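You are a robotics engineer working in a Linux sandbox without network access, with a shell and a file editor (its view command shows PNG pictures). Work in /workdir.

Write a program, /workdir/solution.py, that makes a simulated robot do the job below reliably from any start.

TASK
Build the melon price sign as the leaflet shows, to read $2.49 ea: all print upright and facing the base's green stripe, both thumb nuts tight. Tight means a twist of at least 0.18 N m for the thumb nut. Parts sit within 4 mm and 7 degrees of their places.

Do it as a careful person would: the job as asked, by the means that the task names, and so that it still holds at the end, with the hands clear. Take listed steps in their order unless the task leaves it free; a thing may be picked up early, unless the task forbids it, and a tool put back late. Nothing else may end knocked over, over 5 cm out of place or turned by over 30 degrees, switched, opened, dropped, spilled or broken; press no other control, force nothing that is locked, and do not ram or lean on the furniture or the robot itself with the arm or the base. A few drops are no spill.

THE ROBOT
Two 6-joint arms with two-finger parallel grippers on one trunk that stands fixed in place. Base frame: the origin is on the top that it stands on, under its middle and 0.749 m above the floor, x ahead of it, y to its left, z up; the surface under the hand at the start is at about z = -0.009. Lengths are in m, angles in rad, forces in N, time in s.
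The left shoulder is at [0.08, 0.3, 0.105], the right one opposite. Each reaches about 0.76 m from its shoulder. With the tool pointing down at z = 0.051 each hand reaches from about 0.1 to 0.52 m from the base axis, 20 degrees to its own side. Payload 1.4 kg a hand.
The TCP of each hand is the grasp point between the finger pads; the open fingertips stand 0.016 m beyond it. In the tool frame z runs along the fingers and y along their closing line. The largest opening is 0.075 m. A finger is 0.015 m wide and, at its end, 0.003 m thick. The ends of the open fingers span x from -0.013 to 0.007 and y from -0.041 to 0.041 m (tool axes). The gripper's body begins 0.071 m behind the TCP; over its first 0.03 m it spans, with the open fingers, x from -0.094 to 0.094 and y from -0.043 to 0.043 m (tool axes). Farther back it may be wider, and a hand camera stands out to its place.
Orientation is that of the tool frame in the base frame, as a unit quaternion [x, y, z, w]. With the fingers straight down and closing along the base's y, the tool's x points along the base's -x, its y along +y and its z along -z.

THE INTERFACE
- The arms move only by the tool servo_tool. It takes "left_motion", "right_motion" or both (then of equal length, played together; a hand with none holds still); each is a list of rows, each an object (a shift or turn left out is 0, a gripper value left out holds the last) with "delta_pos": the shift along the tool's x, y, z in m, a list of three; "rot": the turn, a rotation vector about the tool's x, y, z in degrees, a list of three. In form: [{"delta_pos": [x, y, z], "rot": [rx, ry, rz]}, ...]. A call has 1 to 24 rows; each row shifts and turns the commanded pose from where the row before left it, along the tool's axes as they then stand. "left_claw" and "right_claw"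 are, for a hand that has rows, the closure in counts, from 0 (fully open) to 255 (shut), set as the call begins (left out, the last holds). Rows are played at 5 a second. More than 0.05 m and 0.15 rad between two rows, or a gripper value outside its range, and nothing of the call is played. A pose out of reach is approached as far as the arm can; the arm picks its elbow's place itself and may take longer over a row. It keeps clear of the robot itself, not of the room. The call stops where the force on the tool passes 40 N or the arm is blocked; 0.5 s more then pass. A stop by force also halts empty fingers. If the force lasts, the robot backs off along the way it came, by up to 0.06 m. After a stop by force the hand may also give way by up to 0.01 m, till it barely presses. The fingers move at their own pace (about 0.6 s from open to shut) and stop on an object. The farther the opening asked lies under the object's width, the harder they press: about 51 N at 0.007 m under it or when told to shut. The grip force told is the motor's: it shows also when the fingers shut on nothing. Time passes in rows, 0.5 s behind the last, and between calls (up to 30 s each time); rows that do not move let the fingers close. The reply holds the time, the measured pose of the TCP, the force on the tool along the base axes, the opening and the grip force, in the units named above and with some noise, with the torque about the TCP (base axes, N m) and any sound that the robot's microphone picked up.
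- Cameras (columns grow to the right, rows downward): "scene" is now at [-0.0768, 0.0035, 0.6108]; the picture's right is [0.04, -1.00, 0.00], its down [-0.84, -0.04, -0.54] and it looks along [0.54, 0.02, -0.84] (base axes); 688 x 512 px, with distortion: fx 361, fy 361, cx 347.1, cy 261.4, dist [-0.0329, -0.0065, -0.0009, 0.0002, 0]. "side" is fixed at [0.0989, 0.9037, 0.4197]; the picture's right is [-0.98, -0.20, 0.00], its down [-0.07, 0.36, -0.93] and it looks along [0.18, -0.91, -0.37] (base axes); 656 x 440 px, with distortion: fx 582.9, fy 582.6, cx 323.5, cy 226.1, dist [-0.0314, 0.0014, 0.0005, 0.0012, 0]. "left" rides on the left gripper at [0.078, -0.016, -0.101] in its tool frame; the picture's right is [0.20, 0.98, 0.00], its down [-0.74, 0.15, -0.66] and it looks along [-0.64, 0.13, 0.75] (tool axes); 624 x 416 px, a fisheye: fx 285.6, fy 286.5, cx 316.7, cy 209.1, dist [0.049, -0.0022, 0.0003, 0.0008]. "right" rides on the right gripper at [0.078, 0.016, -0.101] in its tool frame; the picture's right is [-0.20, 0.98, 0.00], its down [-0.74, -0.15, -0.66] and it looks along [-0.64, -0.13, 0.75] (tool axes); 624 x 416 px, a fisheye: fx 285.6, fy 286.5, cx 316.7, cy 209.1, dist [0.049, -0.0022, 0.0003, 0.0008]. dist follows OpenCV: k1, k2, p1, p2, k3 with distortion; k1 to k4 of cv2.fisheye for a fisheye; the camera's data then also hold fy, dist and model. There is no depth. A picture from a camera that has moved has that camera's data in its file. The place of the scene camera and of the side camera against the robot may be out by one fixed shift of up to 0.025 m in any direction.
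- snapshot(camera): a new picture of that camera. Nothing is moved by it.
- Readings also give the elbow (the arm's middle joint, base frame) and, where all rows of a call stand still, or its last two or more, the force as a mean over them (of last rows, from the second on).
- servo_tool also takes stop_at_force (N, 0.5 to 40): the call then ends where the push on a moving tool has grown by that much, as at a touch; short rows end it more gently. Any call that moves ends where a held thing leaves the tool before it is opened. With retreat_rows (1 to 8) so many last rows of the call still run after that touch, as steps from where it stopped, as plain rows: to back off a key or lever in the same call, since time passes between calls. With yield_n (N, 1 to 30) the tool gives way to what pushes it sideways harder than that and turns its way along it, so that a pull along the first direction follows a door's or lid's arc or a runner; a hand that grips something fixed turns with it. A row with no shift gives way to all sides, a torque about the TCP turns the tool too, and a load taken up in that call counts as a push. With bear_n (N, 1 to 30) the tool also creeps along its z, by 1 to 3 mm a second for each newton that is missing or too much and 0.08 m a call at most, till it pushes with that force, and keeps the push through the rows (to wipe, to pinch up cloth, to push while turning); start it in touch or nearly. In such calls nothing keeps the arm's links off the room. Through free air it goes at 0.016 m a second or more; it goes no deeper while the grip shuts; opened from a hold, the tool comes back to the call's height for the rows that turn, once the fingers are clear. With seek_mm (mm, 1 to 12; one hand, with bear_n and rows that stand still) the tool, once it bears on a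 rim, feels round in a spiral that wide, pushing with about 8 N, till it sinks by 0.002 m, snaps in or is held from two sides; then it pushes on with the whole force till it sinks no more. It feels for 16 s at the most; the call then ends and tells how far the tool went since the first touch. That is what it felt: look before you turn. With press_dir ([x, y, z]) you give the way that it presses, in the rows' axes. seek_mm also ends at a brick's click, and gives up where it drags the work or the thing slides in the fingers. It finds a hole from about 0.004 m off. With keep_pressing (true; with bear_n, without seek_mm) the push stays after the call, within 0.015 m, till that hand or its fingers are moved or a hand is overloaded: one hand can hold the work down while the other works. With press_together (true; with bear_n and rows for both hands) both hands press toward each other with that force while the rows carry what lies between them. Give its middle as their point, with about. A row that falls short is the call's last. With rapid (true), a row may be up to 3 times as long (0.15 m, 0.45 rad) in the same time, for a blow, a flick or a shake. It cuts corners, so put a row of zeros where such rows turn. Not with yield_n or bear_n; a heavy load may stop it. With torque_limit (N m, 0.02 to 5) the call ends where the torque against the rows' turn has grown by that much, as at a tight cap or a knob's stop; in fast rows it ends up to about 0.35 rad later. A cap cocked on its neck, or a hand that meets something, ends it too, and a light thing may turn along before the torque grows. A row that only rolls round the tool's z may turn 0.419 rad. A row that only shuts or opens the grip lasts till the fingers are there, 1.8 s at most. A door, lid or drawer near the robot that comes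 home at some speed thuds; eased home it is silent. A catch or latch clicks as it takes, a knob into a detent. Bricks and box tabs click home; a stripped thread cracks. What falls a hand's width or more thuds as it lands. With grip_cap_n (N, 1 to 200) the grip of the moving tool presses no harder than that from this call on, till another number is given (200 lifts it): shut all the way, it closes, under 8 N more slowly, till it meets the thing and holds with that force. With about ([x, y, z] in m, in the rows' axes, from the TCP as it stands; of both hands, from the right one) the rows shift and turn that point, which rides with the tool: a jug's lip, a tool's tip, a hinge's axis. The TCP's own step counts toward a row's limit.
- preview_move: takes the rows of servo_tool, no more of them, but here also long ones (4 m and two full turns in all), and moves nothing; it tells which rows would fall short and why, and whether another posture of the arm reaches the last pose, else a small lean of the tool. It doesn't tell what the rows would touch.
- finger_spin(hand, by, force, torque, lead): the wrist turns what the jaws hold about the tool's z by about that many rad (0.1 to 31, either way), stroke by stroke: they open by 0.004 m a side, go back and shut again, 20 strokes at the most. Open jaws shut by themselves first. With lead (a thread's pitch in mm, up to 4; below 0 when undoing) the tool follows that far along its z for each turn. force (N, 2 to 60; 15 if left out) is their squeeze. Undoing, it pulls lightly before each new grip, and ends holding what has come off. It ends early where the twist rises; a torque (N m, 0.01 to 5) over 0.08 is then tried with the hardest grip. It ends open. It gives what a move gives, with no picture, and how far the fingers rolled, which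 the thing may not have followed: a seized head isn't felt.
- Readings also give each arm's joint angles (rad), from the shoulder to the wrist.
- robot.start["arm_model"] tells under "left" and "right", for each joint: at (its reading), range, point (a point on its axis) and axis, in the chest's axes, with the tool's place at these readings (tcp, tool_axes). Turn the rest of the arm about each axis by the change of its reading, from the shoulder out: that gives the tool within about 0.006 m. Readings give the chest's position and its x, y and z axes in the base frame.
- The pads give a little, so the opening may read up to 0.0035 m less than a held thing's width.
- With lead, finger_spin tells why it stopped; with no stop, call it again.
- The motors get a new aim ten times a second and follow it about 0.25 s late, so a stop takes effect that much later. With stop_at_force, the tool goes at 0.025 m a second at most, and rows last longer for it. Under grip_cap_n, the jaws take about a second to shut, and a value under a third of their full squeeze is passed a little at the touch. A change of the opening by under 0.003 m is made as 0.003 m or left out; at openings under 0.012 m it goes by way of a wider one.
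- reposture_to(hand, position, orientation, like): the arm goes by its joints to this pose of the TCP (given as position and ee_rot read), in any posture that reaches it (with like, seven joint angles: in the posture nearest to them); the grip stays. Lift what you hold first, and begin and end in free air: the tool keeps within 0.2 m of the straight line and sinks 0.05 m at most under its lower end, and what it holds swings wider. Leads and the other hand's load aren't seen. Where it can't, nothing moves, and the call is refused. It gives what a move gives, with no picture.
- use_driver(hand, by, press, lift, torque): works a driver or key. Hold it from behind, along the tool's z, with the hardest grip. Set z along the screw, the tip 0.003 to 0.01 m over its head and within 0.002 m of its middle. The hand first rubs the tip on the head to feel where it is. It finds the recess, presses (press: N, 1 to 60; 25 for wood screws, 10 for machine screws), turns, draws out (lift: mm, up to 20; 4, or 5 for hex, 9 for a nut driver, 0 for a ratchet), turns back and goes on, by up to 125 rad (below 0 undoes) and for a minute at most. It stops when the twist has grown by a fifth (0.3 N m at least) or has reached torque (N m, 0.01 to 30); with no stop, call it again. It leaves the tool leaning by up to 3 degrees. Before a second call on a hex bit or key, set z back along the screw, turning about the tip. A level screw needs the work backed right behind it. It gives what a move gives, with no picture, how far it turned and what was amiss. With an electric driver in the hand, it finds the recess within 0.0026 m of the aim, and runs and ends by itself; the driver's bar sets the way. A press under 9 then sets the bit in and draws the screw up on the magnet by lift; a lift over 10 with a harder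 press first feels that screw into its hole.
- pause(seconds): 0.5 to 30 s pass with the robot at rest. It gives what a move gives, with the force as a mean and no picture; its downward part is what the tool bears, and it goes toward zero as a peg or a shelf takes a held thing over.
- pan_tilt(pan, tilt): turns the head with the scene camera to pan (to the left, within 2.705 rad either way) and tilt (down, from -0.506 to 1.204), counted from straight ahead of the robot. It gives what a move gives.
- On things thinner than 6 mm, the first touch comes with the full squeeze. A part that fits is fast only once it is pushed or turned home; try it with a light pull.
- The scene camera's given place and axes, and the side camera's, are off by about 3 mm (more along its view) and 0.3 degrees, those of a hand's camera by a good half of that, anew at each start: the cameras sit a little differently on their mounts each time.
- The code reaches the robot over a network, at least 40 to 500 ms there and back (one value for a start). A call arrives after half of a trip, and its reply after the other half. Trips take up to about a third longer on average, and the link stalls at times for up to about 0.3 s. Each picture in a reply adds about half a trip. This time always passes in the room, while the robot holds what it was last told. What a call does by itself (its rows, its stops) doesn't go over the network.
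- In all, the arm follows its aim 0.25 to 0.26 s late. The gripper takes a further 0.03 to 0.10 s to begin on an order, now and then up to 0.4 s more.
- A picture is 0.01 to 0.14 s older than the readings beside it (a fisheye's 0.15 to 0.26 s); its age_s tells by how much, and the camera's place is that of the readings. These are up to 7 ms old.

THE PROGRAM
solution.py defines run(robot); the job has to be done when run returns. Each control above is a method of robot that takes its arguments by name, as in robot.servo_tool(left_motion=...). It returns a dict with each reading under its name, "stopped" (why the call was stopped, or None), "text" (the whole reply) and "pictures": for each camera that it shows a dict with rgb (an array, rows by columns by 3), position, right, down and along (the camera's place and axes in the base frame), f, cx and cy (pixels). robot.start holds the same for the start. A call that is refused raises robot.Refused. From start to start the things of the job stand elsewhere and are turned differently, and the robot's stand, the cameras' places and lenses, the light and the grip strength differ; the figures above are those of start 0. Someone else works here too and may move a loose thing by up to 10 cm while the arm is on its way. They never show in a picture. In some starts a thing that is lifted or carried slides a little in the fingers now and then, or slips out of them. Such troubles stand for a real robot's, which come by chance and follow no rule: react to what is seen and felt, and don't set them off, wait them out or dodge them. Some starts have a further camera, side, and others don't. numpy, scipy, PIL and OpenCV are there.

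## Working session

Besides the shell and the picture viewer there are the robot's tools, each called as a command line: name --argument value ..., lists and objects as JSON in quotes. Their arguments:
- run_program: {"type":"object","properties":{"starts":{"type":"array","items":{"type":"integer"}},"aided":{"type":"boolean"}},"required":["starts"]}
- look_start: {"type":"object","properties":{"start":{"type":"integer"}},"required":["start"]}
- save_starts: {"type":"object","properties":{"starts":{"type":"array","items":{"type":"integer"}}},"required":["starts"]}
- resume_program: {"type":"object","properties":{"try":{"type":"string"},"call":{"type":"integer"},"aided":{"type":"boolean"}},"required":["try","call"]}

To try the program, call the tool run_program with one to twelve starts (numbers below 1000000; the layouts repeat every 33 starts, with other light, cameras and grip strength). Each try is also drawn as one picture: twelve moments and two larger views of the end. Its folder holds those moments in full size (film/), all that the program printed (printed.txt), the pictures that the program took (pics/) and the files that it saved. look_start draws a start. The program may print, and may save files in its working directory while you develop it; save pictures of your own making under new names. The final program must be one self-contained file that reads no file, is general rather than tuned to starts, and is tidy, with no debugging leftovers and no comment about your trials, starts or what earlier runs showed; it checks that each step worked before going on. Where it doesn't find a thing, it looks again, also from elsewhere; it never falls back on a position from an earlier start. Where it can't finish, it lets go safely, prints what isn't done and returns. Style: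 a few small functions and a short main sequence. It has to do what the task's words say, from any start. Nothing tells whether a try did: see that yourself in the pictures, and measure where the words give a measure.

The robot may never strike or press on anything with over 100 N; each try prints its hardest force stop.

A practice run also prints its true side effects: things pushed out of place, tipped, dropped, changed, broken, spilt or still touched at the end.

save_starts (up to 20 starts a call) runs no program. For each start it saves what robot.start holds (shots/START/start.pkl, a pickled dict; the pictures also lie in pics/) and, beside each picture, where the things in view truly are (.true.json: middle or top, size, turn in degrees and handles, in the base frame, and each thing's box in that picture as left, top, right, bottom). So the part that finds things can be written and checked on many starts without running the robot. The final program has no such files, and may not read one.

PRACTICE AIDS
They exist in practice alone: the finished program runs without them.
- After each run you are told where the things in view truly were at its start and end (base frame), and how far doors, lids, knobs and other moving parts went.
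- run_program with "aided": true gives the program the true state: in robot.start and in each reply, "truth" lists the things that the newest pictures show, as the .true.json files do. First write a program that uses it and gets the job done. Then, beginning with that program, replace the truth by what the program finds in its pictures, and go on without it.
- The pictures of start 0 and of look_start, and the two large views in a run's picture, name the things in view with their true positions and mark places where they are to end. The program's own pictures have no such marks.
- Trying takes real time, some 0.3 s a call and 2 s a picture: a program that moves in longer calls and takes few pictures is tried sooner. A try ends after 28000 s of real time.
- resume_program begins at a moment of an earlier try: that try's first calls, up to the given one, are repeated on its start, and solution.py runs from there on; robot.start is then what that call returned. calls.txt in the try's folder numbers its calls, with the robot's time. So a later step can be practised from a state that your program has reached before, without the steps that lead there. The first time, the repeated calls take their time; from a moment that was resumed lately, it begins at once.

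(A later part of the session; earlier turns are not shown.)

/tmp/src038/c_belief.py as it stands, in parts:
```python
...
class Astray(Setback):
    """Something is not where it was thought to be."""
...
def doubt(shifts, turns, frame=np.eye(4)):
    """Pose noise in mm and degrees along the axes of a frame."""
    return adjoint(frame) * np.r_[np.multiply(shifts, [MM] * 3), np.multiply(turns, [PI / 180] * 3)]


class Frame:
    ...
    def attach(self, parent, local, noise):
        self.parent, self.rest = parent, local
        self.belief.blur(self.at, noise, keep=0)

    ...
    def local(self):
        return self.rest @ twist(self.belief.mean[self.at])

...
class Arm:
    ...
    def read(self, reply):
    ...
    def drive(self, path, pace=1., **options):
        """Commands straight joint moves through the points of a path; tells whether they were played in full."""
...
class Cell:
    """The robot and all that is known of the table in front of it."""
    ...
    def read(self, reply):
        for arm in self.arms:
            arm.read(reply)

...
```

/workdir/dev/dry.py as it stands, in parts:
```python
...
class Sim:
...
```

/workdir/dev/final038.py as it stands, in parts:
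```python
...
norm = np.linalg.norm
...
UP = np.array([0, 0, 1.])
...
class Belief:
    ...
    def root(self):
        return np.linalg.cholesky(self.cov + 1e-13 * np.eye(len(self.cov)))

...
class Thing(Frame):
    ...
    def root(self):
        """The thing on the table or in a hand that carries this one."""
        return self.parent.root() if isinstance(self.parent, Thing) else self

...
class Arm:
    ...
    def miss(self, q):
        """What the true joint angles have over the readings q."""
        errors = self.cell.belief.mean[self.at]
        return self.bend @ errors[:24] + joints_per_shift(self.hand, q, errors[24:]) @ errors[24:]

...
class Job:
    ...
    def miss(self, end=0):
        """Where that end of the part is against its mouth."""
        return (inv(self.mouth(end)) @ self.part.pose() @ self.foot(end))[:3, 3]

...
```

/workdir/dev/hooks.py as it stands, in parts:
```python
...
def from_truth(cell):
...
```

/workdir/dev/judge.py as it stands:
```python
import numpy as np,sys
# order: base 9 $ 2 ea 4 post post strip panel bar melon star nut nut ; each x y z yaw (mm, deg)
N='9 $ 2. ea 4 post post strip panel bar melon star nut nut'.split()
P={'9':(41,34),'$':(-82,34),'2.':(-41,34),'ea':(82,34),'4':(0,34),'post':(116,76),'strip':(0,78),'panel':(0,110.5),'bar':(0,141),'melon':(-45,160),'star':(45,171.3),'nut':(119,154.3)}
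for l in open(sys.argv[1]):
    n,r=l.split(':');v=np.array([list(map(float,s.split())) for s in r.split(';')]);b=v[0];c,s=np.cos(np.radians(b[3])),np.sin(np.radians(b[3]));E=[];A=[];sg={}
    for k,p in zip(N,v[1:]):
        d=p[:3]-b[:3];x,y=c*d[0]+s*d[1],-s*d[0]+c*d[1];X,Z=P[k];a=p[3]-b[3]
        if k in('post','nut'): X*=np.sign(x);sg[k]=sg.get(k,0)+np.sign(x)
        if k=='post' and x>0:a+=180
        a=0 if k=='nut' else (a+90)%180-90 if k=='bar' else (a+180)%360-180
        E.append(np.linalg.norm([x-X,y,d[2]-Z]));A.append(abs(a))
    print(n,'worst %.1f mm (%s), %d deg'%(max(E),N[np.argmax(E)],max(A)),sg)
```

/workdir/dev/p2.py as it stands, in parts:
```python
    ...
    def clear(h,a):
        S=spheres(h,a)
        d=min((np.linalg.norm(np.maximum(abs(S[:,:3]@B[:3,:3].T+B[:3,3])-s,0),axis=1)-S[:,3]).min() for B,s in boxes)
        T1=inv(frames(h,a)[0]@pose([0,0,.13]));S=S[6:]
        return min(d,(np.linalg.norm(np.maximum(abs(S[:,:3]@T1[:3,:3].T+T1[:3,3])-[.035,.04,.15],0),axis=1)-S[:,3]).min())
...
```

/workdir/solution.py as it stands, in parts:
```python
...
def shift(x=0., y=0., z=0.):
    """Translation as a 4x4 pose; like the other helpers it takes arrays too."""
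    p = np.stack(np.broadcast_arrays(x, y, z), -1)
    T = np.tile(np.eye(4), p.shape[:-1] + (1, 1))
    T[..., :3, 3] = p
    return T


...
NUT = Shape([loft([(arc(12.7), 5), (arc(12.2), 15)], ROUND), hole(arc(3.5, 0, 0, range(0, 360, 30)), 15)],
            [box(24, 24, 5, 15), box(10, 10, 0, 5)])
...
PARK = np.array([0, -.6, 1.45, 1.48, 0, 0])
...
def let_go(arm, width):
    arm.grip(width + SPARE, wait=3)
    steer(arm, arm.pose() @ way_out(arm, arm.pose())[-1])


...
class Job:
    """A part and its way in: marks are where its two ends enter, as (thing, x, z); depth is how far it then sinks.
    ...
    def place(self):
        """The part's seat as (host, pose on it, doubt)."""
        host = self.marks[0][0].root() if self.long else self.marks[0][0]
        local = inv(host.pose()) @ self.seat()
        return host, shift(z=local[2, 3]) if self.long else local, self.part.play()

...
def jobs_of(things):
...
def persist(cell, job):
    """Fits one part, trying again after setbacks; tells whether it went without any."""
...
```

View /tmp/a.png

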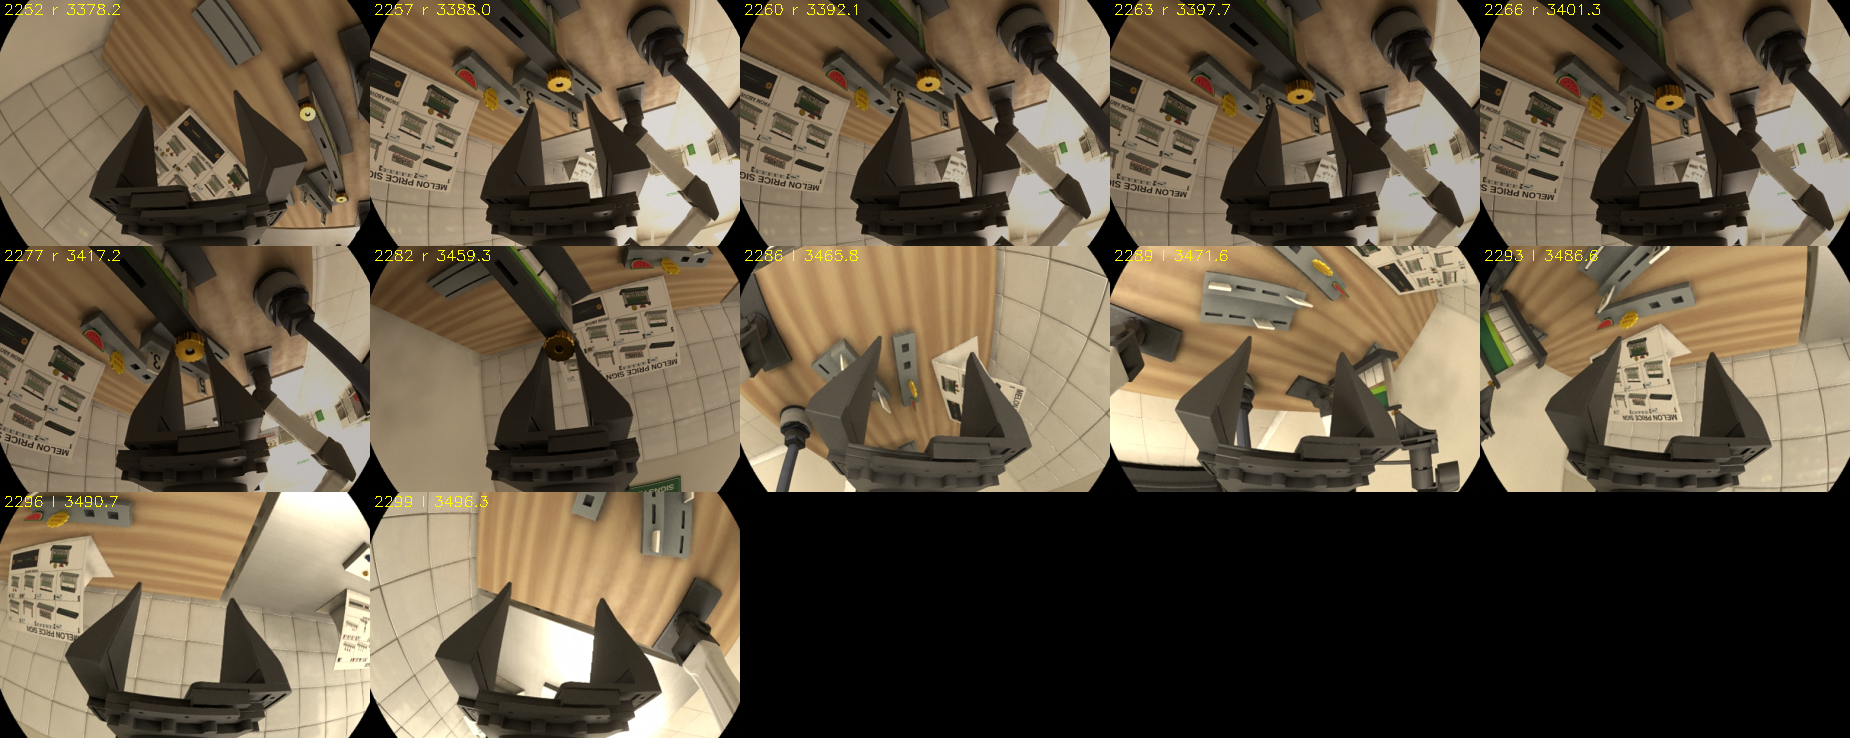

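```bash
cd /workdir; for d in runs/038_start*; do echo $d $(stat -c '%y' $d/pics/000_left.png $d/solution.py $d/film.png | cut -c12-19); done; grep -n "def root" -A4 src/c_belief.py | tail -6
cat > dev/screwed.py <<'E'
import sys
sys.argv[1:]=['[]']
exec(open('/workdir/dev/dry.py').read())
for n in (4,0):
    cell=Cell(Sim(n));cell.read(cell.robot.start);from_truth(cell);[a.drive([PARK]) for a in cell.arms]
    jobs=jobs_of(cell.things)
    for job in jobs[:10]: job.part.attach(*job.place())
    take_stock=lambda *a:None
    log=[];_pick=globals().setdefault('_pick0',pick);_close=globals().setdefault('_close0',close_on)
    def pick(arm,job,*a): log.append('pick from '+getattr(job.part.parent,'name','table'));return _pick(arm,job,*a)
    def close_on(arm,part,width):
        if part.shape is NUT and part.local()[2,3]==.154 or abs(part.local()[2,3]-.154)<.0008:
            if 'miss' not in log: log.append('miss');let_go(arm,width);raise Astray('missed regrip')
        return _close(arm,part,width)
    for job in jobs[10:12]:
        log.clear();persist(cell,job);print('\n',n,job.part.name,log)
    log[:]=['miss'];job=jobs[10];job.part.attach(cell.table,shift(.55,.1),doubt(1,1));persist(cell,job);print('\n',n,'nut 1 found on the table later:',log[1:])
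E
cd dev; echo BEFORE; timeout 100 python screwed.py 2>&1 | grep "^ [0-9]\|Error\|Setback"
```

```text
runs/038_start200 00:00:00 06:35:58 00:00:00
runs/038_start201 00:00:00 06:35:58 00:00:00
runs/038_start202 00:00:00 06:36:09 00:00:00
runs/038_start203 00:00:00 06:36:10 00:00:00
runs/038_start204 00:00:00 06:36:00 00:00:00
runs/038_start205 00:00:00 06:35:47 00:00:00
runs/038_start206 00:00:00 06:35:48 00:00:00
runs/038_start207 00:00:00 06:35:47 00:00:00
runs/038_start208 00:00:00 06:36:00 00:00:00
runs/038_start209 00:00:00 06:35:47 00:00:00
--
80:    def root(self):
81-        """The thing on the table or in a hand that carries this one."""
82-        return self.parent.root() if isinstance(self.parent, Thing) else self
83-
84-    def lost(self):
BEFORE
 4 nut 1 ['pick from table', 'miss', 'pick from post 1']
 4 nut 2 ['pick from table', 'miss', 'pick from post 2']
 4 nut 1 found on the table later: ['pick from post 2']
 0 nut 1 ['pick from table', 'miss', 'pick from post 1']
 0 nut 2 ['pick from table', 'miss', 'pick from post 2']
```

```bash
cd /workdir; ./ed <<'E'
@@ h sub
        self.relays, self.unseen, self.entries = 0, 0, 0
==
        self.relays, self.unseen, self.entries, self.screwed = 0, 0, 0, False
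@@ h sub
        return self.part.parent is self.place()[0] and all(norm(self.miss(end) + self.depth * UP) < .0045 for end in (-1, 1))
==
        """Whether the part is in its seat; a nut that has been turned on its stud sits lower, and must not be lifted."""
        down = self.screwed or all(norm(self.miss(end) + self.depth * UP) < .0045 for end in (-1, 1))
        return self.part.parent is self.place()[0] and down
@@ h sub
    job.picks.clear()
==
    job.picks, job.screwed = [], False
@@ h sub
        close_on(arm, nut, NUT.size[0])
==
        close_on(arm, nut, NUT.size[0])
        job.screwed = True
@@ h sub
    if a is not b and a.parent not in cell.arms:
==
    if a is not b and a.parent not in cell.arms and b.root() is not cell.things['base']:
E
cd dev; sed -i 's/for n in (4,0):/for n in (4,):/' screwed.py; (timeout 170 python dry.py "[0]" > /tmp/dry0.txt 2>&1 &); echo AFTER; timeout 100 python screwed.py 2>&1 | grep "^ [0-9]\|Error\|Setback"; cd ..; python dev/final.py /workdir/solution.py; diff dev/final038.py solution.py; cp solution.py dev/final039.py; sleep 45; cat /tmp/dry0.txt
```

```text
AFTER
 4 nut 1 ['pick from table', 'miss', 'pick from post 1']
 4 nut 2 ['pick from table', 'miss', 'pick from post 2']
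 4 nut 1 found on the table later: ['pick from table', 'pick from table']
unused: ['_', '__exit__', 'run']
undefined: []
2341 lines; longest 125 ; >125: 0
1748c1748
<     job.picks.clear()
---
>     job.picks, job.screwed = [], False
1837c1837
<     if a is not b and a.parent not in cell.arms:
---
>     if a is not b and a.parent not in cell.arms and b.root() is not cell.things['base']:
1883c1883
<         self.relays, self.unseen, self.entries = 0, 0, 0
---
>         self.relays, self.unseen, self.entries, self.screwed = 0, 0, 0, False
1905c1905,1907
<         return self.part.parent is self.place()[0] and all(norm(self.miss(end) + self.depth * UP) < .0045 for end in (-1, 1))
---
>         """Whether the part is in its seat; a nut that has been turned on its stud sits lower, and must not be lifted."""
>         down = self.screwed or all(norm(self.miss(end) + self.depth * UP) < .0045 for end in (-1, 1))
>         return self.part.parent is self.place()[0] and down
2196a2199
>         job.screwed = True
0 view 4.4 $:l-25 2.:l-20 4:l-20 9:l-20 ea:l-20 post1:l-53 post1:l-25>r-140>l-40 post1:l-53 post2:l-20 view 3.7 origi:r-20 namep:r-25 cross:r-25 nut1:r-20 nut1:r-20 nut1:r-20 r144/14 nut2:l-20 l123/14 melon:l-25 start:l-25 sim 1046 s, cpu 60 s
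```

```bash
cd /workdir/dev; python - <<'E'
s=open('screwed.py').read()
a=s.index("        if part.shape is NUT and");b=s.index("        return _close")
s=s[:a]+"""        if isinstance(part.parent,Thing):
            if 'stroke' in log and 'miss' not in log: log.append('miss');let_go(arm,width);raise Astray('missed regrip')
            log.append('stroke')
"""+s[b:]
s=s.replace("for n in (4,):","if os.environ.get('OLD'): Job.screwed=property(lambda s:False,lambda s,v:None)\nfor n in (4,):")
open('screwed.py','w').write(s)
E
(OLD=1 timeout 100 python screwed.py > /tmp/o.txt 2>&1 &); echo NEW; timeout 100 python screwed.py 2>&1 | grep "^ [0-9]\|Error\|Setback"; echo OLD; grep "^ [0-9]\|Error\|Setback" /tmp/o.txt; cd ..; cmp solution.py dev/final039.py && python -m py_compile solution.py
```

```text
NEW
 4 nut 1 ['pick from table', 'stroke', 'miss', 'stroke', 'stroke']
 4 nut 2 ['pick from table', 'stroke', 'miss', 'stroke', 'stroke']
 4 nut 1 found on the table later: ['pick from table', 'pick from table', 'stroke', 'stroke']
OLD
 4 nut 1 ['pick from table', 'stroke', 'miss', 'pick from post 1', 'stroke', 'stroke', 'stroke']
```

run_program --starts '[210,211,212,214,215,219,220,226,229,235]'

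```text
start 210: the program ran to its end; ended at 2712 s after 2195 calls; force stops 0; side effects: none; picture: runs/039_start210/film.png
truly, at the start (base frame, m): sign base middle [0.291, -0.228, 0.009], turned 97.0 degrees; nine tile middle [0.134, 0.13, 0.037], turned -81.0 degrees; dollar tile middle [0.143, 0.077, 0.037], turned -81.0 degrees; two tile middle [0.161, -0.029, 0.037], turned -81.0 degrees; each tile middle [0.212, 0.089, 0.069], turned -81.0 degrees; four tile middle [0.221, 0.035, 0.069], turned -81.0 degrees; grooved post middle [0.351, 0.207, 0.085], turned -77.0 degrees; grooved post middle [0.364, 0.148, 0.085], turned -77.0 degrees; origin strip middle [0.156, -0.477, 0.006], turned -127.0 degrees; name panel middle [0.336, -0.538, 0.025], turned -91.0 degrees; cross bar middle [0.421, -0.517, 0.003], turned 83.0 degrees; melon topper middle [0.398, 0.0, 0.034], turned -77.0 degrees; star topper middle [0.38, 0.08, 0.046], turned -77.0 degrees; thumb nut middle [0.166, -0.319, 0.005], turned 46.0 degrees; thumb nut middle [0.161, -0.25, 0.005], turned 97.0 degrees; leaflet middle [0.625, -0.283, 0.13], turned -100.0 degrees
truly, at the end (base frame, m): sign base middle [0.291, -0.228, 0.009], turned 97.0 degrees; nine tile middle [0.288, -0.188, 0.043], turned 97.0 degrees; dollar tile middle [0.3, -0.31, 0.043], turned 96.0 degrees; two tile middle [0.295, -0.269, 0.043], turned 97.0 degrees; each tile middle [0.281, -0.147, 0.043], turned 96.0 degrees; four tile middle [0.291, -0.228, 0.043], turned 97.0 degrees; grooved post middle [0.278, -0.113, 0.085], turned -85.0 degrees; grooved post middle [0.304, -0.343, 0.085], turned 96.0 degrees; origin strip middle [0.291, -0.228, 0.087], turned 97.0 degrees; name panel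 middle [0.291, -0.229, 0.12], turned 97.0 degrees; cross bar middle [0.291, -0.229, 0.15], turned -84.0 degrees; melon topper middle [0.296, -0.274, 0.169], turned 96.0 degrees; star topper middle [0.289, -0.185, 0.181], turned 96.0 degrees; thumb nut middle [0.305, -0.346, 0.164], turned 83.0 degrees; thumb nut middle [0.278, -0.11, 0.164], turned 115.0 degrees; five tile middle [0.203, 0.142, 0.069], turned -81.0 degrees
cross bar: the cross bar is not fully down
The sign is built.

start 211: the program ran to its end; ended at 3584 s after 2397 calls; force stops 0; side effects: none; picture: runs/039_start211/film.png
truly, at the start (base frame, m): sign base middle [0.415, -0.235, 0.005], turned -143.0 degrees; nine tile middle [0.111, -0.041, 0.033], turned -45.0 degrees; dollar tile middle [0.149, -0.079, 0.033], turned -45.0 degrees; two tile middle [0.225, -0.156, 0.033], turned -45.0 degrees; each tile middle [0.199, -0.03, 0.065], turned -45.0 degrees; four tile middle [0.237, -0.068, 0.065], turned -45.0 degrees; grooved post middle [0.175, 0.168, 0.081], turned -39.0 degrees; grooved post middle [0.221, 0.13, 0.081], turned -39.0 degrees; origin strip middle [0.351, -0.51, 0.002], turned -29.0 degrees; name panel middle [0.528, -0.408, 0.021], turned -65.0 degrees; cross bar middle [0.61, -0.389, -0.001], turned -53.0 degrees; melon topper middle [0.34, 0.035, 0.03], turned -39.0 degrees; star topper middle [0.276, 0.086, 0.042], turned -39.0 degrees; thumb nut middle [0.71, -0.317, 0.001], turned 8.0 degrees; thumb nut middle [0.289, -0.21, 0.001], turned 20.0 degrees; panel holder middle [0.505, -0.419, 0.0], turned -65.0 degrees
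truly, at the end (base frame, m): sign base middle [0.415, -0.235, 0.005], turned -143.0 degrees; nine tile middle [0.382, -0.259, 0.039], turned -143.0 degrees; dollar tile middle [0.48, -0.185, 0.039], turned -143.0 degrees; two tile middle [0.448, -0.21, 0.039], turned -143.0 degrees; each tile middle [0.35, -0.284, 0.039], turned -143.0 degrees; four tile middle [0.415, -0.234, 0.039], turned -143.0 degrees; grooved post middle [0.507, -0.165, 0.081], turned -144.0 degrees; grooved post middle [0.322, -0.305, 0.081], turned 36.0 degrees; origin strip middle [0.415, -0.235, 0.083], turned -143.0 degrees; name panel middle [0.414, -0.235, 0.116], turned -143.0 degrees; cross bar middle [0.416, -0.235, 0.146], turned 37.0 degrees; melon topper middle [0.452, -0.207, 0.165], turned -143.0 degrees; star topper middle [0.381, -0.262, 0.177], turned -142.0 degrees; thumb nut middle [0.32, -0.307, 0.16], turned -15.0 degrees; thumb nut middle [0.51, -0.163, 0.16], turned -21.0 degrees; three tile middle [0.275, -0.107, 0.065], turned -45.0 degrees
nut 2: the nut 2 drags on its seat
nut 2: no room to put down the nut 2
nut 2: the nut 2 drags on its seat
nut 2: the nut 2 drags on its seat
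nut 2: stopped in row 15 (right hand): the held thing left the tool; the commanded pose is now the measured one
The sign is built.

start 212: the program ran to its end; ended at 2948 s after 1800 calls; force stops 0; side effects: sign post1 is still touched; picture: runs/039_start212/film.png
truly, at the start (base frame, m): sign base middle [0.213, -0.231, 0.008], turned 74.0 degrees; nine tile middle [0.142, 0.154, 0.036], turned -70.0 degrees; dollar tile middle [0.16, 0.103, 0.036], turned -70.0 degrees; two tile middle [0.197, 0.001, 0.036], turned -70.0 degrees; each tile middle [0.226, 0.127, 0.068], turned -70.0 degrees; four tile middle [0.244, 0.076, 0.068], turned -70.0 degrees; grooved post middle [0.419, 0.146, 0.084], turned -89.0 degrees; grooved post middle [0.42, 0.086, 0.084], turned -89.0 degrees; origin strip middle [0.461, -0.357, 0.005], turned 101.0 degrees; name panel middle [0.245, -0.514, 0.023], turned -87.0 degrees; cross bar middle [0.477, -0.616, 0.002], turned 123.0 degrees; melon topper middle [0.422, -0.066, 0.033], turned -89.0 degrees; star topper middle [0.421, 0.016, 0.044], turned -89.0 degrees; thumb nut middle [0.402, -0.36, 0.003], turned 94.0 degrees; thumb nut middle [0.506, -0.038, 0.003], turned 21.0 degrees; five tile middle [0.208, 0.178, 0.068], turned -70.0 degrees
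truly, at the end (base frame, m): sign base middle [0.213, -0.231, 0.008], turned 74.0 degrees; nine tile middle [0.225, -0.191, 0.042], turned 74.0 degrees; dollar tile middle [0.192, -0.31, 0.042], turned 74.0 degrees; two tile middle [0.203, -0.27, 0.042], turned 74.0 degrees; each tile middle [0.236, -0.152, 0.042], turned 74.0 degrees; four tile middle [0.213, -0.23, 0.042], turned 74.0 degrees; grooved post middle [0.182, -0.342, 0.084], turned 74.0 degrees; grooved post middle [0.138, -0.089, 0.077], turned -163.0 degrees; origin strip middle [0.461, -0.357, 0.005], turned 101.0 degrees; name panel middle [0.245, -0.514, 0.023], turned -87.0 degrees; cross bar middle [0.477, -0.616, 0.002], turned 123.0 degrees; melon topper middle [0.422, -0.067, 0.033], turned -89.0 degrees; star topper middle [0.42, 0.015, 0.044], turned -89.0 degrees; thumb nut middle [0.402, -0.36, 0.003], turned 94.0 degrees; thumb nut middle [0.506, -0.038, 0.003], turned 21.0 degrees; seven tile middle [0.178, 0.052, 0.036], turned -70.0 degrees
post 2: the left arm is held back
post 2: the left arm is held back
post 2: the left arm is held back
post 2: stopped in row 13 (left hand): the held thing left the tool; the commanded pose is now the measured one
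post 2: the post 2 is not where it was
post 2: the post 2 does not go in
post 2: the post 2 drags on its seat
post 2: the post 2 drags on its seat
post 2: the right arm is held back
post 2: the post 2 drags on its seat
post 2: the right arm is held back
post 2: the post 2 drags on its seat
post 2: the post 2 drags on its seat
post 2: the post 2 drags on its seat
Not done (the post 2 drags on its seat): post 2, origin strip, name panel, cross bar, nut 1, nut 2, melon topper, star topper
The right hand stays where it is: the right arm is held back

start 214: the program ran to its end; ended at 5322 s after 3372 calls; force stops 0; side effects: none; picture: runs/039_start214/film.png
truly, at the start (base frame, m): sign base middle [0.279, -0.222, 0.006], turned -87.0 degrees; nine tile middle [0.092, 0.137, 0.034], turned -69.0 degrees; dollar tile middle [0.11, 0.086, 0.034], turned -69.0 degrees; two tile middle [0.148, -0.015, 0.034], turned -69.0 degrees; each tile middle [0.176, 0.111, 0.066], turned -69.0 degrees; four tile middle [0.195, 0.06, 0.066], turned -69.0 degrees; grooved post middle [0.381, 0.171, 0.082], turned -82.0 degrees; grooved post middle [0.39, 0.112, 0.082], turned -82.0 degrees; origin strip middle [0.219, -0.525, 0.011], turned -113.0 degrees; name panel middle [0.265, -0.544, 0.022], turned -113.0 degrees; cross bar middle [0.433, -0.637, 0.0], turned -98.0 degrees; melon topper middle [0.412, -0.038, 0.031], turned -82.0 degrees; star topper middle [0.4, 0.043, 0.043], turned -82.0 degrees; thumb nut middle [0.19, -0.362, 0.002], turned -127.0 degrees; thumb nut middle [0.154, -0.217, 0.002], turned 132.0 degrees; leaflet middle [0.605, -0.284, 0.127], turned -92.0 degrees
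truly, at the end (base frame, m): sign base middle [0.279, -0.222, 0.006], turned -87.0 degrees; nine tile middle [0.281, -0.263, 0.04], turned -87.0 degrees; dollar tile middle [0.275, -0.14, 0.04], turned -87.0 degrees; two tile middle [0.277, -0.181, 0.04], turned -87.0 degrees; each tile middle [0.311, -0.323, 0.021], turned -172.0 degrees; four tile middle [0.28, -0.222, 0.04], turned -87.0 degrees; grooved post middle [0.285, -0.338, 0.082], turned 92.0 degrees; grooved post middle [0.273, -0.106, 0.082], turned -88.0 degrees; origin strip middle [0.279, -0.222, 0.084], turned -87.0 degrees; name panel middle [0.279, -0.222, 0.117], turned -87.0 degrees; cross bar middle [0.28, -0.221, 0.147], turned 93.0 degrees; melon topper middle [0.412, -0.039, 0.031], turned -81.0 degrees; star topper middle [0.408, 0.021, 0.042], turned -96.0 degrees; thumb nut middle [0.274, -0.103, 0.161], turned -24.0 degrees; thumb nut middle [0.285, -0.341, 0.161], turned -10.0 degrees; five tile middle [0.157, 0.161, 0.066], turned -69.0 degrees
post 2: the right arm is held back
post 2: the post 2 drags on its seat
post 2: the right arm is held back
post 2: the post 2 drags on its seat
post 2: the post 2 drags on its seat
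post 2: the post 2 drags on its seat
star topper: the star topper is not where it was
star topper: the star topper is not where it was
star topper: the star topper is not where it was
star topper: the star topper is not where it was
star topper: the star topper is not where it was
star topper: the star topper is not where it was
star topper: the star topper is not where it was
star topper: the star topper is not where it was
star topper: the star topper is not where it was
star topper: the star topper is not where it was
star topper: the star topper is not where it was
star topper: the star topper is not where it was
star topper: the star topper is not where it was
star topper: the star topper is not where it was
Not done (the star topper is not where it was): star topper, melon topper

start 215: the program ran to its end; ended at 3196 s after 2308 calls; force stops 0; side effects: none; picture: runs/039_start215/film.png
truly, at the start (base frame, m): sign base middle [0.252, -0.051, 0.01], turned 85.0 degrees; nine tile middle [0.235, 0.316, 0.038], turned -95.0 degrees; dollar tile middle [0.23, 0.262, 0.038], turned -95.0 degrees; two tile middle [0.22, 0.154, 0.038], turned -95.0 degrees; each tile middle [0.299, 0.255, 0.07], turned -95.0 degrees; four tile middle [0.294, 0.201, 0.07], turned -95.0 degrees; grooved post middle [0.463, 0.272, 0.086], turned -98.0 degrees; grooved post middle [0.454, 0.213, 0.086], turned -98.0 degrees; origin strip middle [0.281, -0.249, 0.007], turned 171.0 degrees; name panel middle [0.239, -0.422, 0.026], turned -120.0 degrees; cross bar middle [0.509, -0.421, 0.004], turned -171.0 degrees; melon topper middle [0.431, 0.062, 0.035], turned -98.0 degrees; star topper middle [0.444, 0.144, 0.047], turned -98.0 degrees;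 thumb nut middle [0.373, -0.086, 0.006], turned 53.0 degrees; thumb nut middle [0.336, -0.321, 0.006], turned -52.0 degrees; five tile middle [0.305, 0.309, 0.07], turned -95.0 degrees
truly, at the end (base frame, m): sign base middle [0.252, -0.051, 0.01], turned 85.0 degrees; nine tile middle [0.255, -0.011, 0.044], turned 85.0 degrees; dollar tile middle [0.245, -0.133, 0.044], turned 85.0 degrees; two tile middle [0.249, -0.092, 0.044], turned 85.0 degrees; each tile middle [0.259, 0.03, 0.044], turned 85.0 degrees; four tile middle [0.254, -0.051, 0.044], turned 85.0 degrees; grooved post middle [0.262, 0.064, 0.086], turned -95.0 degrees; grooved post middle [0.242, -0.166, 0.086], turned 85.0 degrees; origin strip middle [0.252, -0.051, 0.088], turned 85.0 degrees; name panel middle [0.252, -0.051, 0.121], turned 85.0 degrees; cross bar middle [0.252, -0.051, 0.151], turned -95.0 degrees; melon topper middle [0.249, -0.096, 0.17], turned 85.0 degrees; star topper middle [0.256, -0.006, 0.182], turned 86.0 degrees; thumb nut middle [0.242, -0.169, 0.164], turned -45.0 degrees; thumb nut middle [0.262, 0.067, 0.165], turned 13.0 degrees; five tile middle [0.304, 0.309, 0.07], turned -95.0 degrees
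name panel: stopped in row 10 (right hand): the held thing left the tool; the commanded pose is now the measured one
nut 1: the nut 1 is not between the fingers
The sign is built.

start 219: the program ran to its end; ended at 2551 s after 1859 calls; force stops 0; side effects: none; picture: runs/039_start219/film.png
truly, at the start (base frame, m): sign base middle [0.286, -0.206, 0.004], turned -92.0 degrees; nine tile middle [0.127, 0.151, 0.032], turned -65.0 degrees; dollar tile middle [0.15, 0.102, 0.032], turned -65.0 degrees; two tile middle [0.195, 0.004, 0.032], turned -65.0 degrees; each tile middle [0.213, 0.131, 0.064], turned -65.0 degrees; four tile middle [0.236, 0.082, 0.064], turned -65.0 degrees; grooved post middle [0.477, 0.106, 0.08], turned -89.0 degrees; grooved post middle [0.477, 0.046, 0.08], turned -89.0 degrees; origin strip middle [0.129, -0.489, 0.009], turned -113.0 degrees; name panel middle [0.175, -0.509, 0.019], turned -113.0 degrees; cross bar middle [0.417, -0.536, -0.002], turned 53.0 degrees; melon topper middle [0.479, -0.106, 0.029], turned -89.0 degrees; star topper middle [0.478, -0.024, 0.04], turned -89.0 degrees; thumb nut middle [0.397, -0.17, -0.001], turned -38.0 degrees; thumb nut middle [0.186, -0.179, -0.001], turned -166.0 degrees; five tile middle [0.191, 0.18, 0.064], turned -65.0 degrees
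truly, at the end (base frame, m): sign base middle [0.286, -0.206, 0.004], turned -92.0 degrees; nine tile middle [0.284, -0.246, 0.038], turned -92.0 degrees; dollar tile middle [0.288, -0.124, 0.038], turned -92.0 degrees; two tile middle [0.287, -0.165, 0.038], turned -92.0 degrees; each tile middle [0.283, -0.287, 0.038], turned -92.0 degrees; four tile middle [0.285, -0.205, 0.038], turned -92.0 degrees; grooved post middle [0.289, -0.09, 0.08], turned -93.0 degrees; grooved post middle [0.282, -0.322, 0.08], turned 87.0 degrees; origin strip middle [0.286, -0.205, 0.082], turned -92.0 degrees; name panel middle [0.285, -0.205, 0.114], turned -92.0 degrees; cross bar middle [0.286, -0.204, 0.144], turned -91.0 degrees; melon topper middle [0.287, -0.159, 0.163], turned -91.0 degrees; star topper middle [0.285, -0.249, 0.175], turned -91.0 degrees; thumb nut middle [0.282, -0.325, 0.158], turned -14.0 degrees; thumb nut middle [0.289, -0.087, 0.158], turned -160.0 degrees; five tile middle [0.191, 0.18, 0.064], turned -65.0 degrees
The sign is built.

start 220: the program ran to its end; ended at 2680 s after 2004 calls; force stops 0; side effects: none; picture: runs/039_start220/film.png
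truly, at the start (base frame, m): sign base middle [0.373, 0.03, 0.006], turned -178.0 degrees; nine tile middle [0.221, 0.343, 0.034], turned -100.0 degrees; dollar tile middle [0.212, 0.29, 0.034], turned -100.0 degrees; two tile middle [0.193, 0.183, 0.034], turned -100.0 degrees; each tile middle [0.281, 0.277, 0.066], turned -100.0 degrees; four tile middle [0.271, 0.224, 0.066], turned -100.0 degrees; grooved post middle [0.409, 0.339, 0.082], turned -79.0 degrees; grooved post middle [0.421, 0.281, 0.082], turned -79.0 degrees; origin strip middle [0.517, -0.212, 0.003], turned 90.0 degrees; name panel middle [0.279, -0.251, 0.022], turned -111.0 degrees; cross bar middle [0.381, -0.225, 0.0], turned 99.0 degrees; melon topper middle [0.451, 0.132, 0.031], turned -79.0 degrees; star topper middle [0.435, 0.212, 0.043], turned -79.0 degrees; thumb nut middle [0.309, -0.107, 0.002], turned -157.0 degrees; thumb nut middle [0.25, -0.104, 0.002], turned -33.0 degrees; five tile middle [0.29, 0.331, 0.066], turned -100.0 degrees
truly, at the end (base frame, m): sign base middle [0.373, 0.03, 0.006], turned -178.0 degrees; nine tile middle [0.332, 0.028, 0.04], turned -178.0 degrees; dollar tile middle [0.455, 0.032, 0.04], turned -178.0 degrees; two tile middle [0.414, 0.031, 0.04], turned -178.0 degrees; each tile middle [0.29, 0.027, 0.04], turned -178.0 degrees; four tile middle [0.373, 0.03, 0.04], turned -178.0 degrees; grooved post middle [0.257, 0.026, 0.082], turned 1.0 degrees; grooved post middle [0.489, 0.034, 0.082], turned -179.0 degrees; origin strip middle [0.373, 0.03, 0.084], turned -178.0 degrees; name panel middle [0.372, 0.03, 0.117], turned -178.0 degrees; cross bar middle [0.374, 0.03, 0.147], turned 2.0 degrees; melon topper middle [0.419, 0.033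, 0.166], turned -178.0 degrees; star topper middle [0.329, 0.031, 0.177], turned -178.0 degrees; thumb nut middle [0.492, 0.034, 0.16], turned 152.0 degrees; thumb nut middle [0.254, 0.026, 0.16], turned -120.0 degrees; five tile middle [0.29, 0.331, 0.066], turned -100.0 degrees
The sign is built.

start 226: the program ran to its end; ended at 3568 s after 2531 calls; force stops 0; side effects: none; picture: runs/039_start226/film.png
truly, at the start (base frame, m): sign base middle [0.394, 0.098, 0.007], turned -36.0 degrees; nine tile middle [0.291, 0.559, 0.035], turned -120.0 degrees; dollar tile middle [0.264, 0.512, 0.035], turned -120.0 degrees; two tile middle [0.209, 0.419, 0.035], turned -120.0 degrees; each tile middle [0.324, 0.477, 0.067], turned -120.0 degrees; four tile middle [0.297, 0.43, 0.067], turned -120.0 degrees; grooved post middle [0.463, 0.493, 0.083], turned -78.0 degrees; grooved post middle [0.476, 0.434, 0.083], turned -78.0 degrees; origin strip middle [0.115, -0.075, 0.004], turned -79.0 degrees; name panel middle [0.315, -0.192, 0.023], turned -92.0 degrees; cross bar middle [0.477, -0.199, 0.001], turned -85.0 degrees; melon topper middle [0.507, 0.285, 0.032], turned -78.0 degrees; star topper middle [0.49, 0.365, 0.044], turned -78.0 degrees; thumb nut middle [0.162, 0.151, 0.003], turned 172.0 degrees; thumb nut middle [0.289, 0.308, 0.003], turned 140.0 degrees; seven tile middle [0.237, 0.466, 0.035], turned -120.0 degrees
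truly, at the end (base frame, m): sign base middle [0.394, 0.098, 0.007], turned -36.0 degrees; nine tile middle [0.427, 0.074, 0.041], turned -36.0 degrees; dollar tile middle [0.328, 0.146, 0.041], turned -36.0 degrees; two tile middle [0.361, 0.122, 0.041], turned -36.0 degrees; each tile middle [0.46, 0.049, 0.041], turned -36.0 degrees; four tile middle [0.394, 0.098, 0.041], turned -36.0 degrees; grooved post middle [0.487, 0.029, 0.083], turned 143.0 degrees; grooved post middle [0.3, 0.167, 0.083], turned -37.0 degrees; origin strip middle [0.395, 0.098, 0.085], turned -36.0 degrees; name panel middle [0.394, 0.097, 0.118], turned -36.0 degrees; cross bar middle [0.393, 0.099, 0.148], turned -36.0 degrees; melon topper middle [0.357, 0.125, 0.167], turned -36.0 degrees; star topper middle [0.43, 0.072, 0.178], turned -36.0 degrees; thumb nut middle [0.298, 0.168, 0.161], turned -128.0 degrees; thumb nut middle [0.49, 0.028, 0.161], turned 175.0 degrees; three tile middle [0.27, 0.384, 0.067], turned -120.0 degrees
origin strip: the origin strip does not go in
nut 2: stopped in row 5 (left hand): the held thing left the tool; the commanded pose is now the measured one
The sign is built.

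start 229: the program ran to its end; ended at 2577 s after 2068 calls; force stops 0; side effects: none; picture: runs/039_start229/film.png
truly, at the start (base frame, m): sign base middle [0.321, 0.078, 0.009], turned -93.0 degrees; nine tile middle [0.281, 0.459, 0.037], turned -96.0 degrees; dollar tile middle [0.275, 0.405, 0.037], turned -96.0 degrees; two tile middle [0.265, 0.297, 0.037], turned -96.0 degrees; each tile middle [0.345, 0.398, 0.069], turned -96.0 degrees; four tile middle [0.34, 0.344, 0.069], turned -96.0 degrees; grooved post middle [0.459, 0.433, 0.085], turned -78.0 degrees; grooved post middle [0.471, 0.374, 0.085], turned -78.0 degrees; origin strip middle [0.103, -0.029, 0.006], turned -72.0 degrees; name panel middle [0.324, -0.233, 0.024], turned -91.0 degrees; cross bar middle [0.431, -0.125, 0.003], turned 104.0 degrees; melon topper middle [0.503, 0.225, 0.034], turned -78.0 degrees; star topper middle [0.486, 0.305, 0.045], turned -78.0 degrees; thumb nut middle [0.13, 0.252, 0.004], turned 82.0 degrees; thumb nut middle [0.239, 0.198, 0.004], turned 8.0 degrees; three tile middle [0.334, 0.29, 0.069], turned -96.0 degrees
truly, at the end (base frame, m): sign base middle [0.321, 0.078, 0.009], turned -93.0 degrees; nine tile middle [0.319, 0.038, 0.043], turned -93.0 degrees; dollar tile middle [0.326, 0.16, 0.043], turned -93.0 degrees; two tile middle [0.324, 0.12, 0.043], turned -93.0 degrees; each tile middle [0.317, -0.004, 0.043], turned -93.0 degrees; four tile middle [0.322, 0.078, 0.043], turned -93.0 degrees; grooved post middle [0.315, -0.038, 0.085], turned 86.0 degrees; grooved post middle [0.328, 0.194, 0.085], turned -94.0 degrees; origin strip middle [0.321, 0.078, 0.087], turned -93.0 degrees; name panel middle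 [0.322, 0.078, 0.119], turned -93.0 degrees; cross bar middle [0.322, 0.079, 0.149], turned 87.0 degrees; melon topper middle [0.324, 0.124, 0.168], turned -93.0 degrees; star topper middle [0.32, 0.034, 0.18], turned -93.0 degrees; thumb nut middle [0.315, -0.04, 0.163], turned 152.0 degrees; thumb nut middle [0.328, 0.197, 0.163], turned 45.0 degrees; three tile middle [0.334, 0.29, 0.069], turned -96.0 degrees
The sign is built.

start 235: the program ran to its end; ended at 3039 s after 2306 calls; force stops 0; side effects: none; picture: runs/039_start235/film.png
truly, at the start (base frame, m): sign base middle [0.192, -0.231, 0.003], turned 98.0 degrees; nine tile middle [0.171, 0.14, 0.031], turned -71.0 degrees; dollar tile middle [0.189, 0.089, 0.031], turned -71.0 degrees; two tile middle [0.225, -0.013, 0.031], turned -71.0 degrees; each tile middle [0.255, 0.112, 0.063], turned -71.0 degrees; four tile middle [0.273, 0.061, 0.063], turned -71.0 degrees; grooved post middle [0.393, 0.127, 0.079], turned -92.0 degrees; grooved post middle [0.391, 0.067, 0.079], turned -92.0 degrees; origin strip middle [0.137, -0.466, 0.0], turned 97.0 degrees; name panel middle [0.349, -0.516, 0.019], turned -86.0 degrees; cross bar middle [0.458, -0.521, -0.003], turned 116.0 degrees; melon topper middle [0.384, -0.085, 0.028], turned -92.0 degrees; star topper middle [0.388, -0.003, 0.04], turned -92.0 degrees; thumb nut middle [0.513, 0.12, -0.001], turned 76.0 degrees; thumb nut middle [0.292, -0.376, -0.001], turned -11.0 degrees; five tile middle [0.237, 0.163, 0.063], turned -71.0 degrees
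truly, at the end (base frame, m): sign base middle [0.192, -0.231, 0.003], turned 98.0 degrees; nine tile middle [0.186, -0.19, 0.037], turned 98.0 degrees; dollar tile middle [0.204, -0.312, 0.037], turned 98.0 degrees; two tile middle [0.198, -0.272, 0.037], turned 99.0 degrees; each tile middle [0.18, -0.15, 0.037], turned 99.0 degrees; four tile middle [0.192, -0.231, 0.037], turned 98.0 degrees; grooved post middle [0.175, -0.117, 0.079], turned -83.0 degrees; grooved post middle [0.209, -0.346, 0.079], turned 98.0 degrees; origin strip middle [0.192, -0.231, 0.081], turned 98.0 degrees; name panel middle [0.192, -0.232, 0.114], turned 98.0 degrees; cross bar middle [0.192, -0.231, 0.144], turned -81.0 degrees; melon topper middle [0.198, -0.276, 0.163], turned 99.0 degrees; star topper middle [0.185, -0.187, 0.175], turned 99.0 degrees; thumb nut middle [0.175, -0.114, 0.157], turned 67.0 degrees; thumb nut middle [0.209, -0.349, 0.157], turned -112.0 degrees; five tile middle [0.237, 0.163, 0.063], turned -71.0 degrees
post 2: the post 2 does not go in
The sign is built.
```

```bash
cd /workdir; cat > /tmp/j039.txt <<'E'
210: 291 -228 9 97;288 -188 43 97;300 -310 43 96;295 -269 43 97;281 -147 43 96;291 -228 43 97;278 -113 85 -85;304 -343 85 96;291 -228 87 97;291 -229 120 97;291 -229 150 -84;296 -274 169 96;289 -185 181 96;305 -346 164 0;278 -110 164 0
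211: 415 -235 5 -143;382 -259 39 -143;480 -185 39 -143;448 -210 39 -143;350 -284 39 -143;415 -234 39 -143;507 -165 81 -144;322 -305 81 36;415 -235 83 -143;414 -235 116 -143;416 -235 146 37;452 -207 165 -143;381 -262 177 -142;320 -307 160 0;510 -163 160 0
215: 252 -51 10 85;255 -11 44 85;245 -133 44 85;249 -92 44 85;259 30 44 85;254 -51 44 85;262 64 86 -95;242 -166 86 85;252 -51 88 85;252 -51 121 85;252 -51 151 -95;249 -96 170 85;256 -6 182 86;242 -169 164 0;262 67 165 0
219: 286 -206 4 -92;284 -246 38 -92;288 -124 38 -92;287 -165 38 -92;283 -287 38 -92;285 -205 38 -92;289 -90 80 -93;282 -322 80 87;286 -205 82 -92;285 -205 114 -92;286 -204 144 -91;287 -159 163 -91;285 -249 175 -91;282 -325 158 0;289 -87 158 0
220: 373 30 6 -178;332 28 40 -178;455 32 40 -178;414 31 40 -178;290 27 40 -178;373 30 40 -178;257 26 82 1;489 34 82 -179;373 30 84 -178;372 30 117 -178;374 30 147 2;419 33 166 -178;329 31 177 -178;492 34 160 0;254 26 160 0
226: 394 98 7 -36;427 74 41 -36;328 146 41 -36;361 122 41 -36;460 49 41 -36;394 98 41 -36;487 29 83 143;300 167 83 -37;395 98 85 -36;394 97 118 -36;393 99 148 -36;357 125 167 -36;430 72 178 -36;298 168 161 0;490 28 161 0
229: 321 78 9 -93;319 38 43 -93;326 160 43 -93;324 120 43 -93;317 -4 43 -93;322 78 43 -93;315 -38 85 86;328 194 85 -94;321 78 87 -93;322 78 119 -93;322 79 149 87;324 124 168 -93;320 34 180 -93;315 -40 163 0;328 197 163 0
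235: 192 -231 3 98;186 -190 37 98;204 -312 37 98;198 -272 37 99;180 -150 37 99;192 -231 37 98;175 -117 79 -83;209 -346 79 98;192 -231 81 98;192 -232 114 98;192 -231 144 -81;198 -276 163 99;185 -187 175 99;175 -114 157 0;209 -349 157 0
E
python dev/judge.py /tmp/j039.txt; cmp solution.py runs/039_start210/solution.py && echo same
```

```text
210 worst 3.9 mm (star), 2 deg {'post': np.float64(0.0), 'nut': np.float64(0.0)}
211 worst 2.1 mm (star), 1 deg {'post': np.float64(0.0), 'nut': np.float64(0.0)}
215 worst 2.0 mm (4), 1 deg {'post': np.float64(0.0), 'nut': np.float64(0.0)}
219 worst 2.3 mm (melon), 1 deg {'post': np.float64(0.0), 'nut': np.float64(0.0)}
220 worst 2.8 mm (star), 1 deg {'post': np.float64(0.0), 'nut': np.float64(0.0)}
226 worst 1.4 mm (bar), 1 deg {'post': np.float64(0.0), 'nut': np.float64(0.0)}
229 worst 1.7 mm (bar), 1 deg {'post': np.float64(0.0), 'nut': np.float64(0.0)}
235 worst 1.2 mm (post), 1 deg {'post': np.float64(0.0), 'nut': np.float64(0.0)}
same
```

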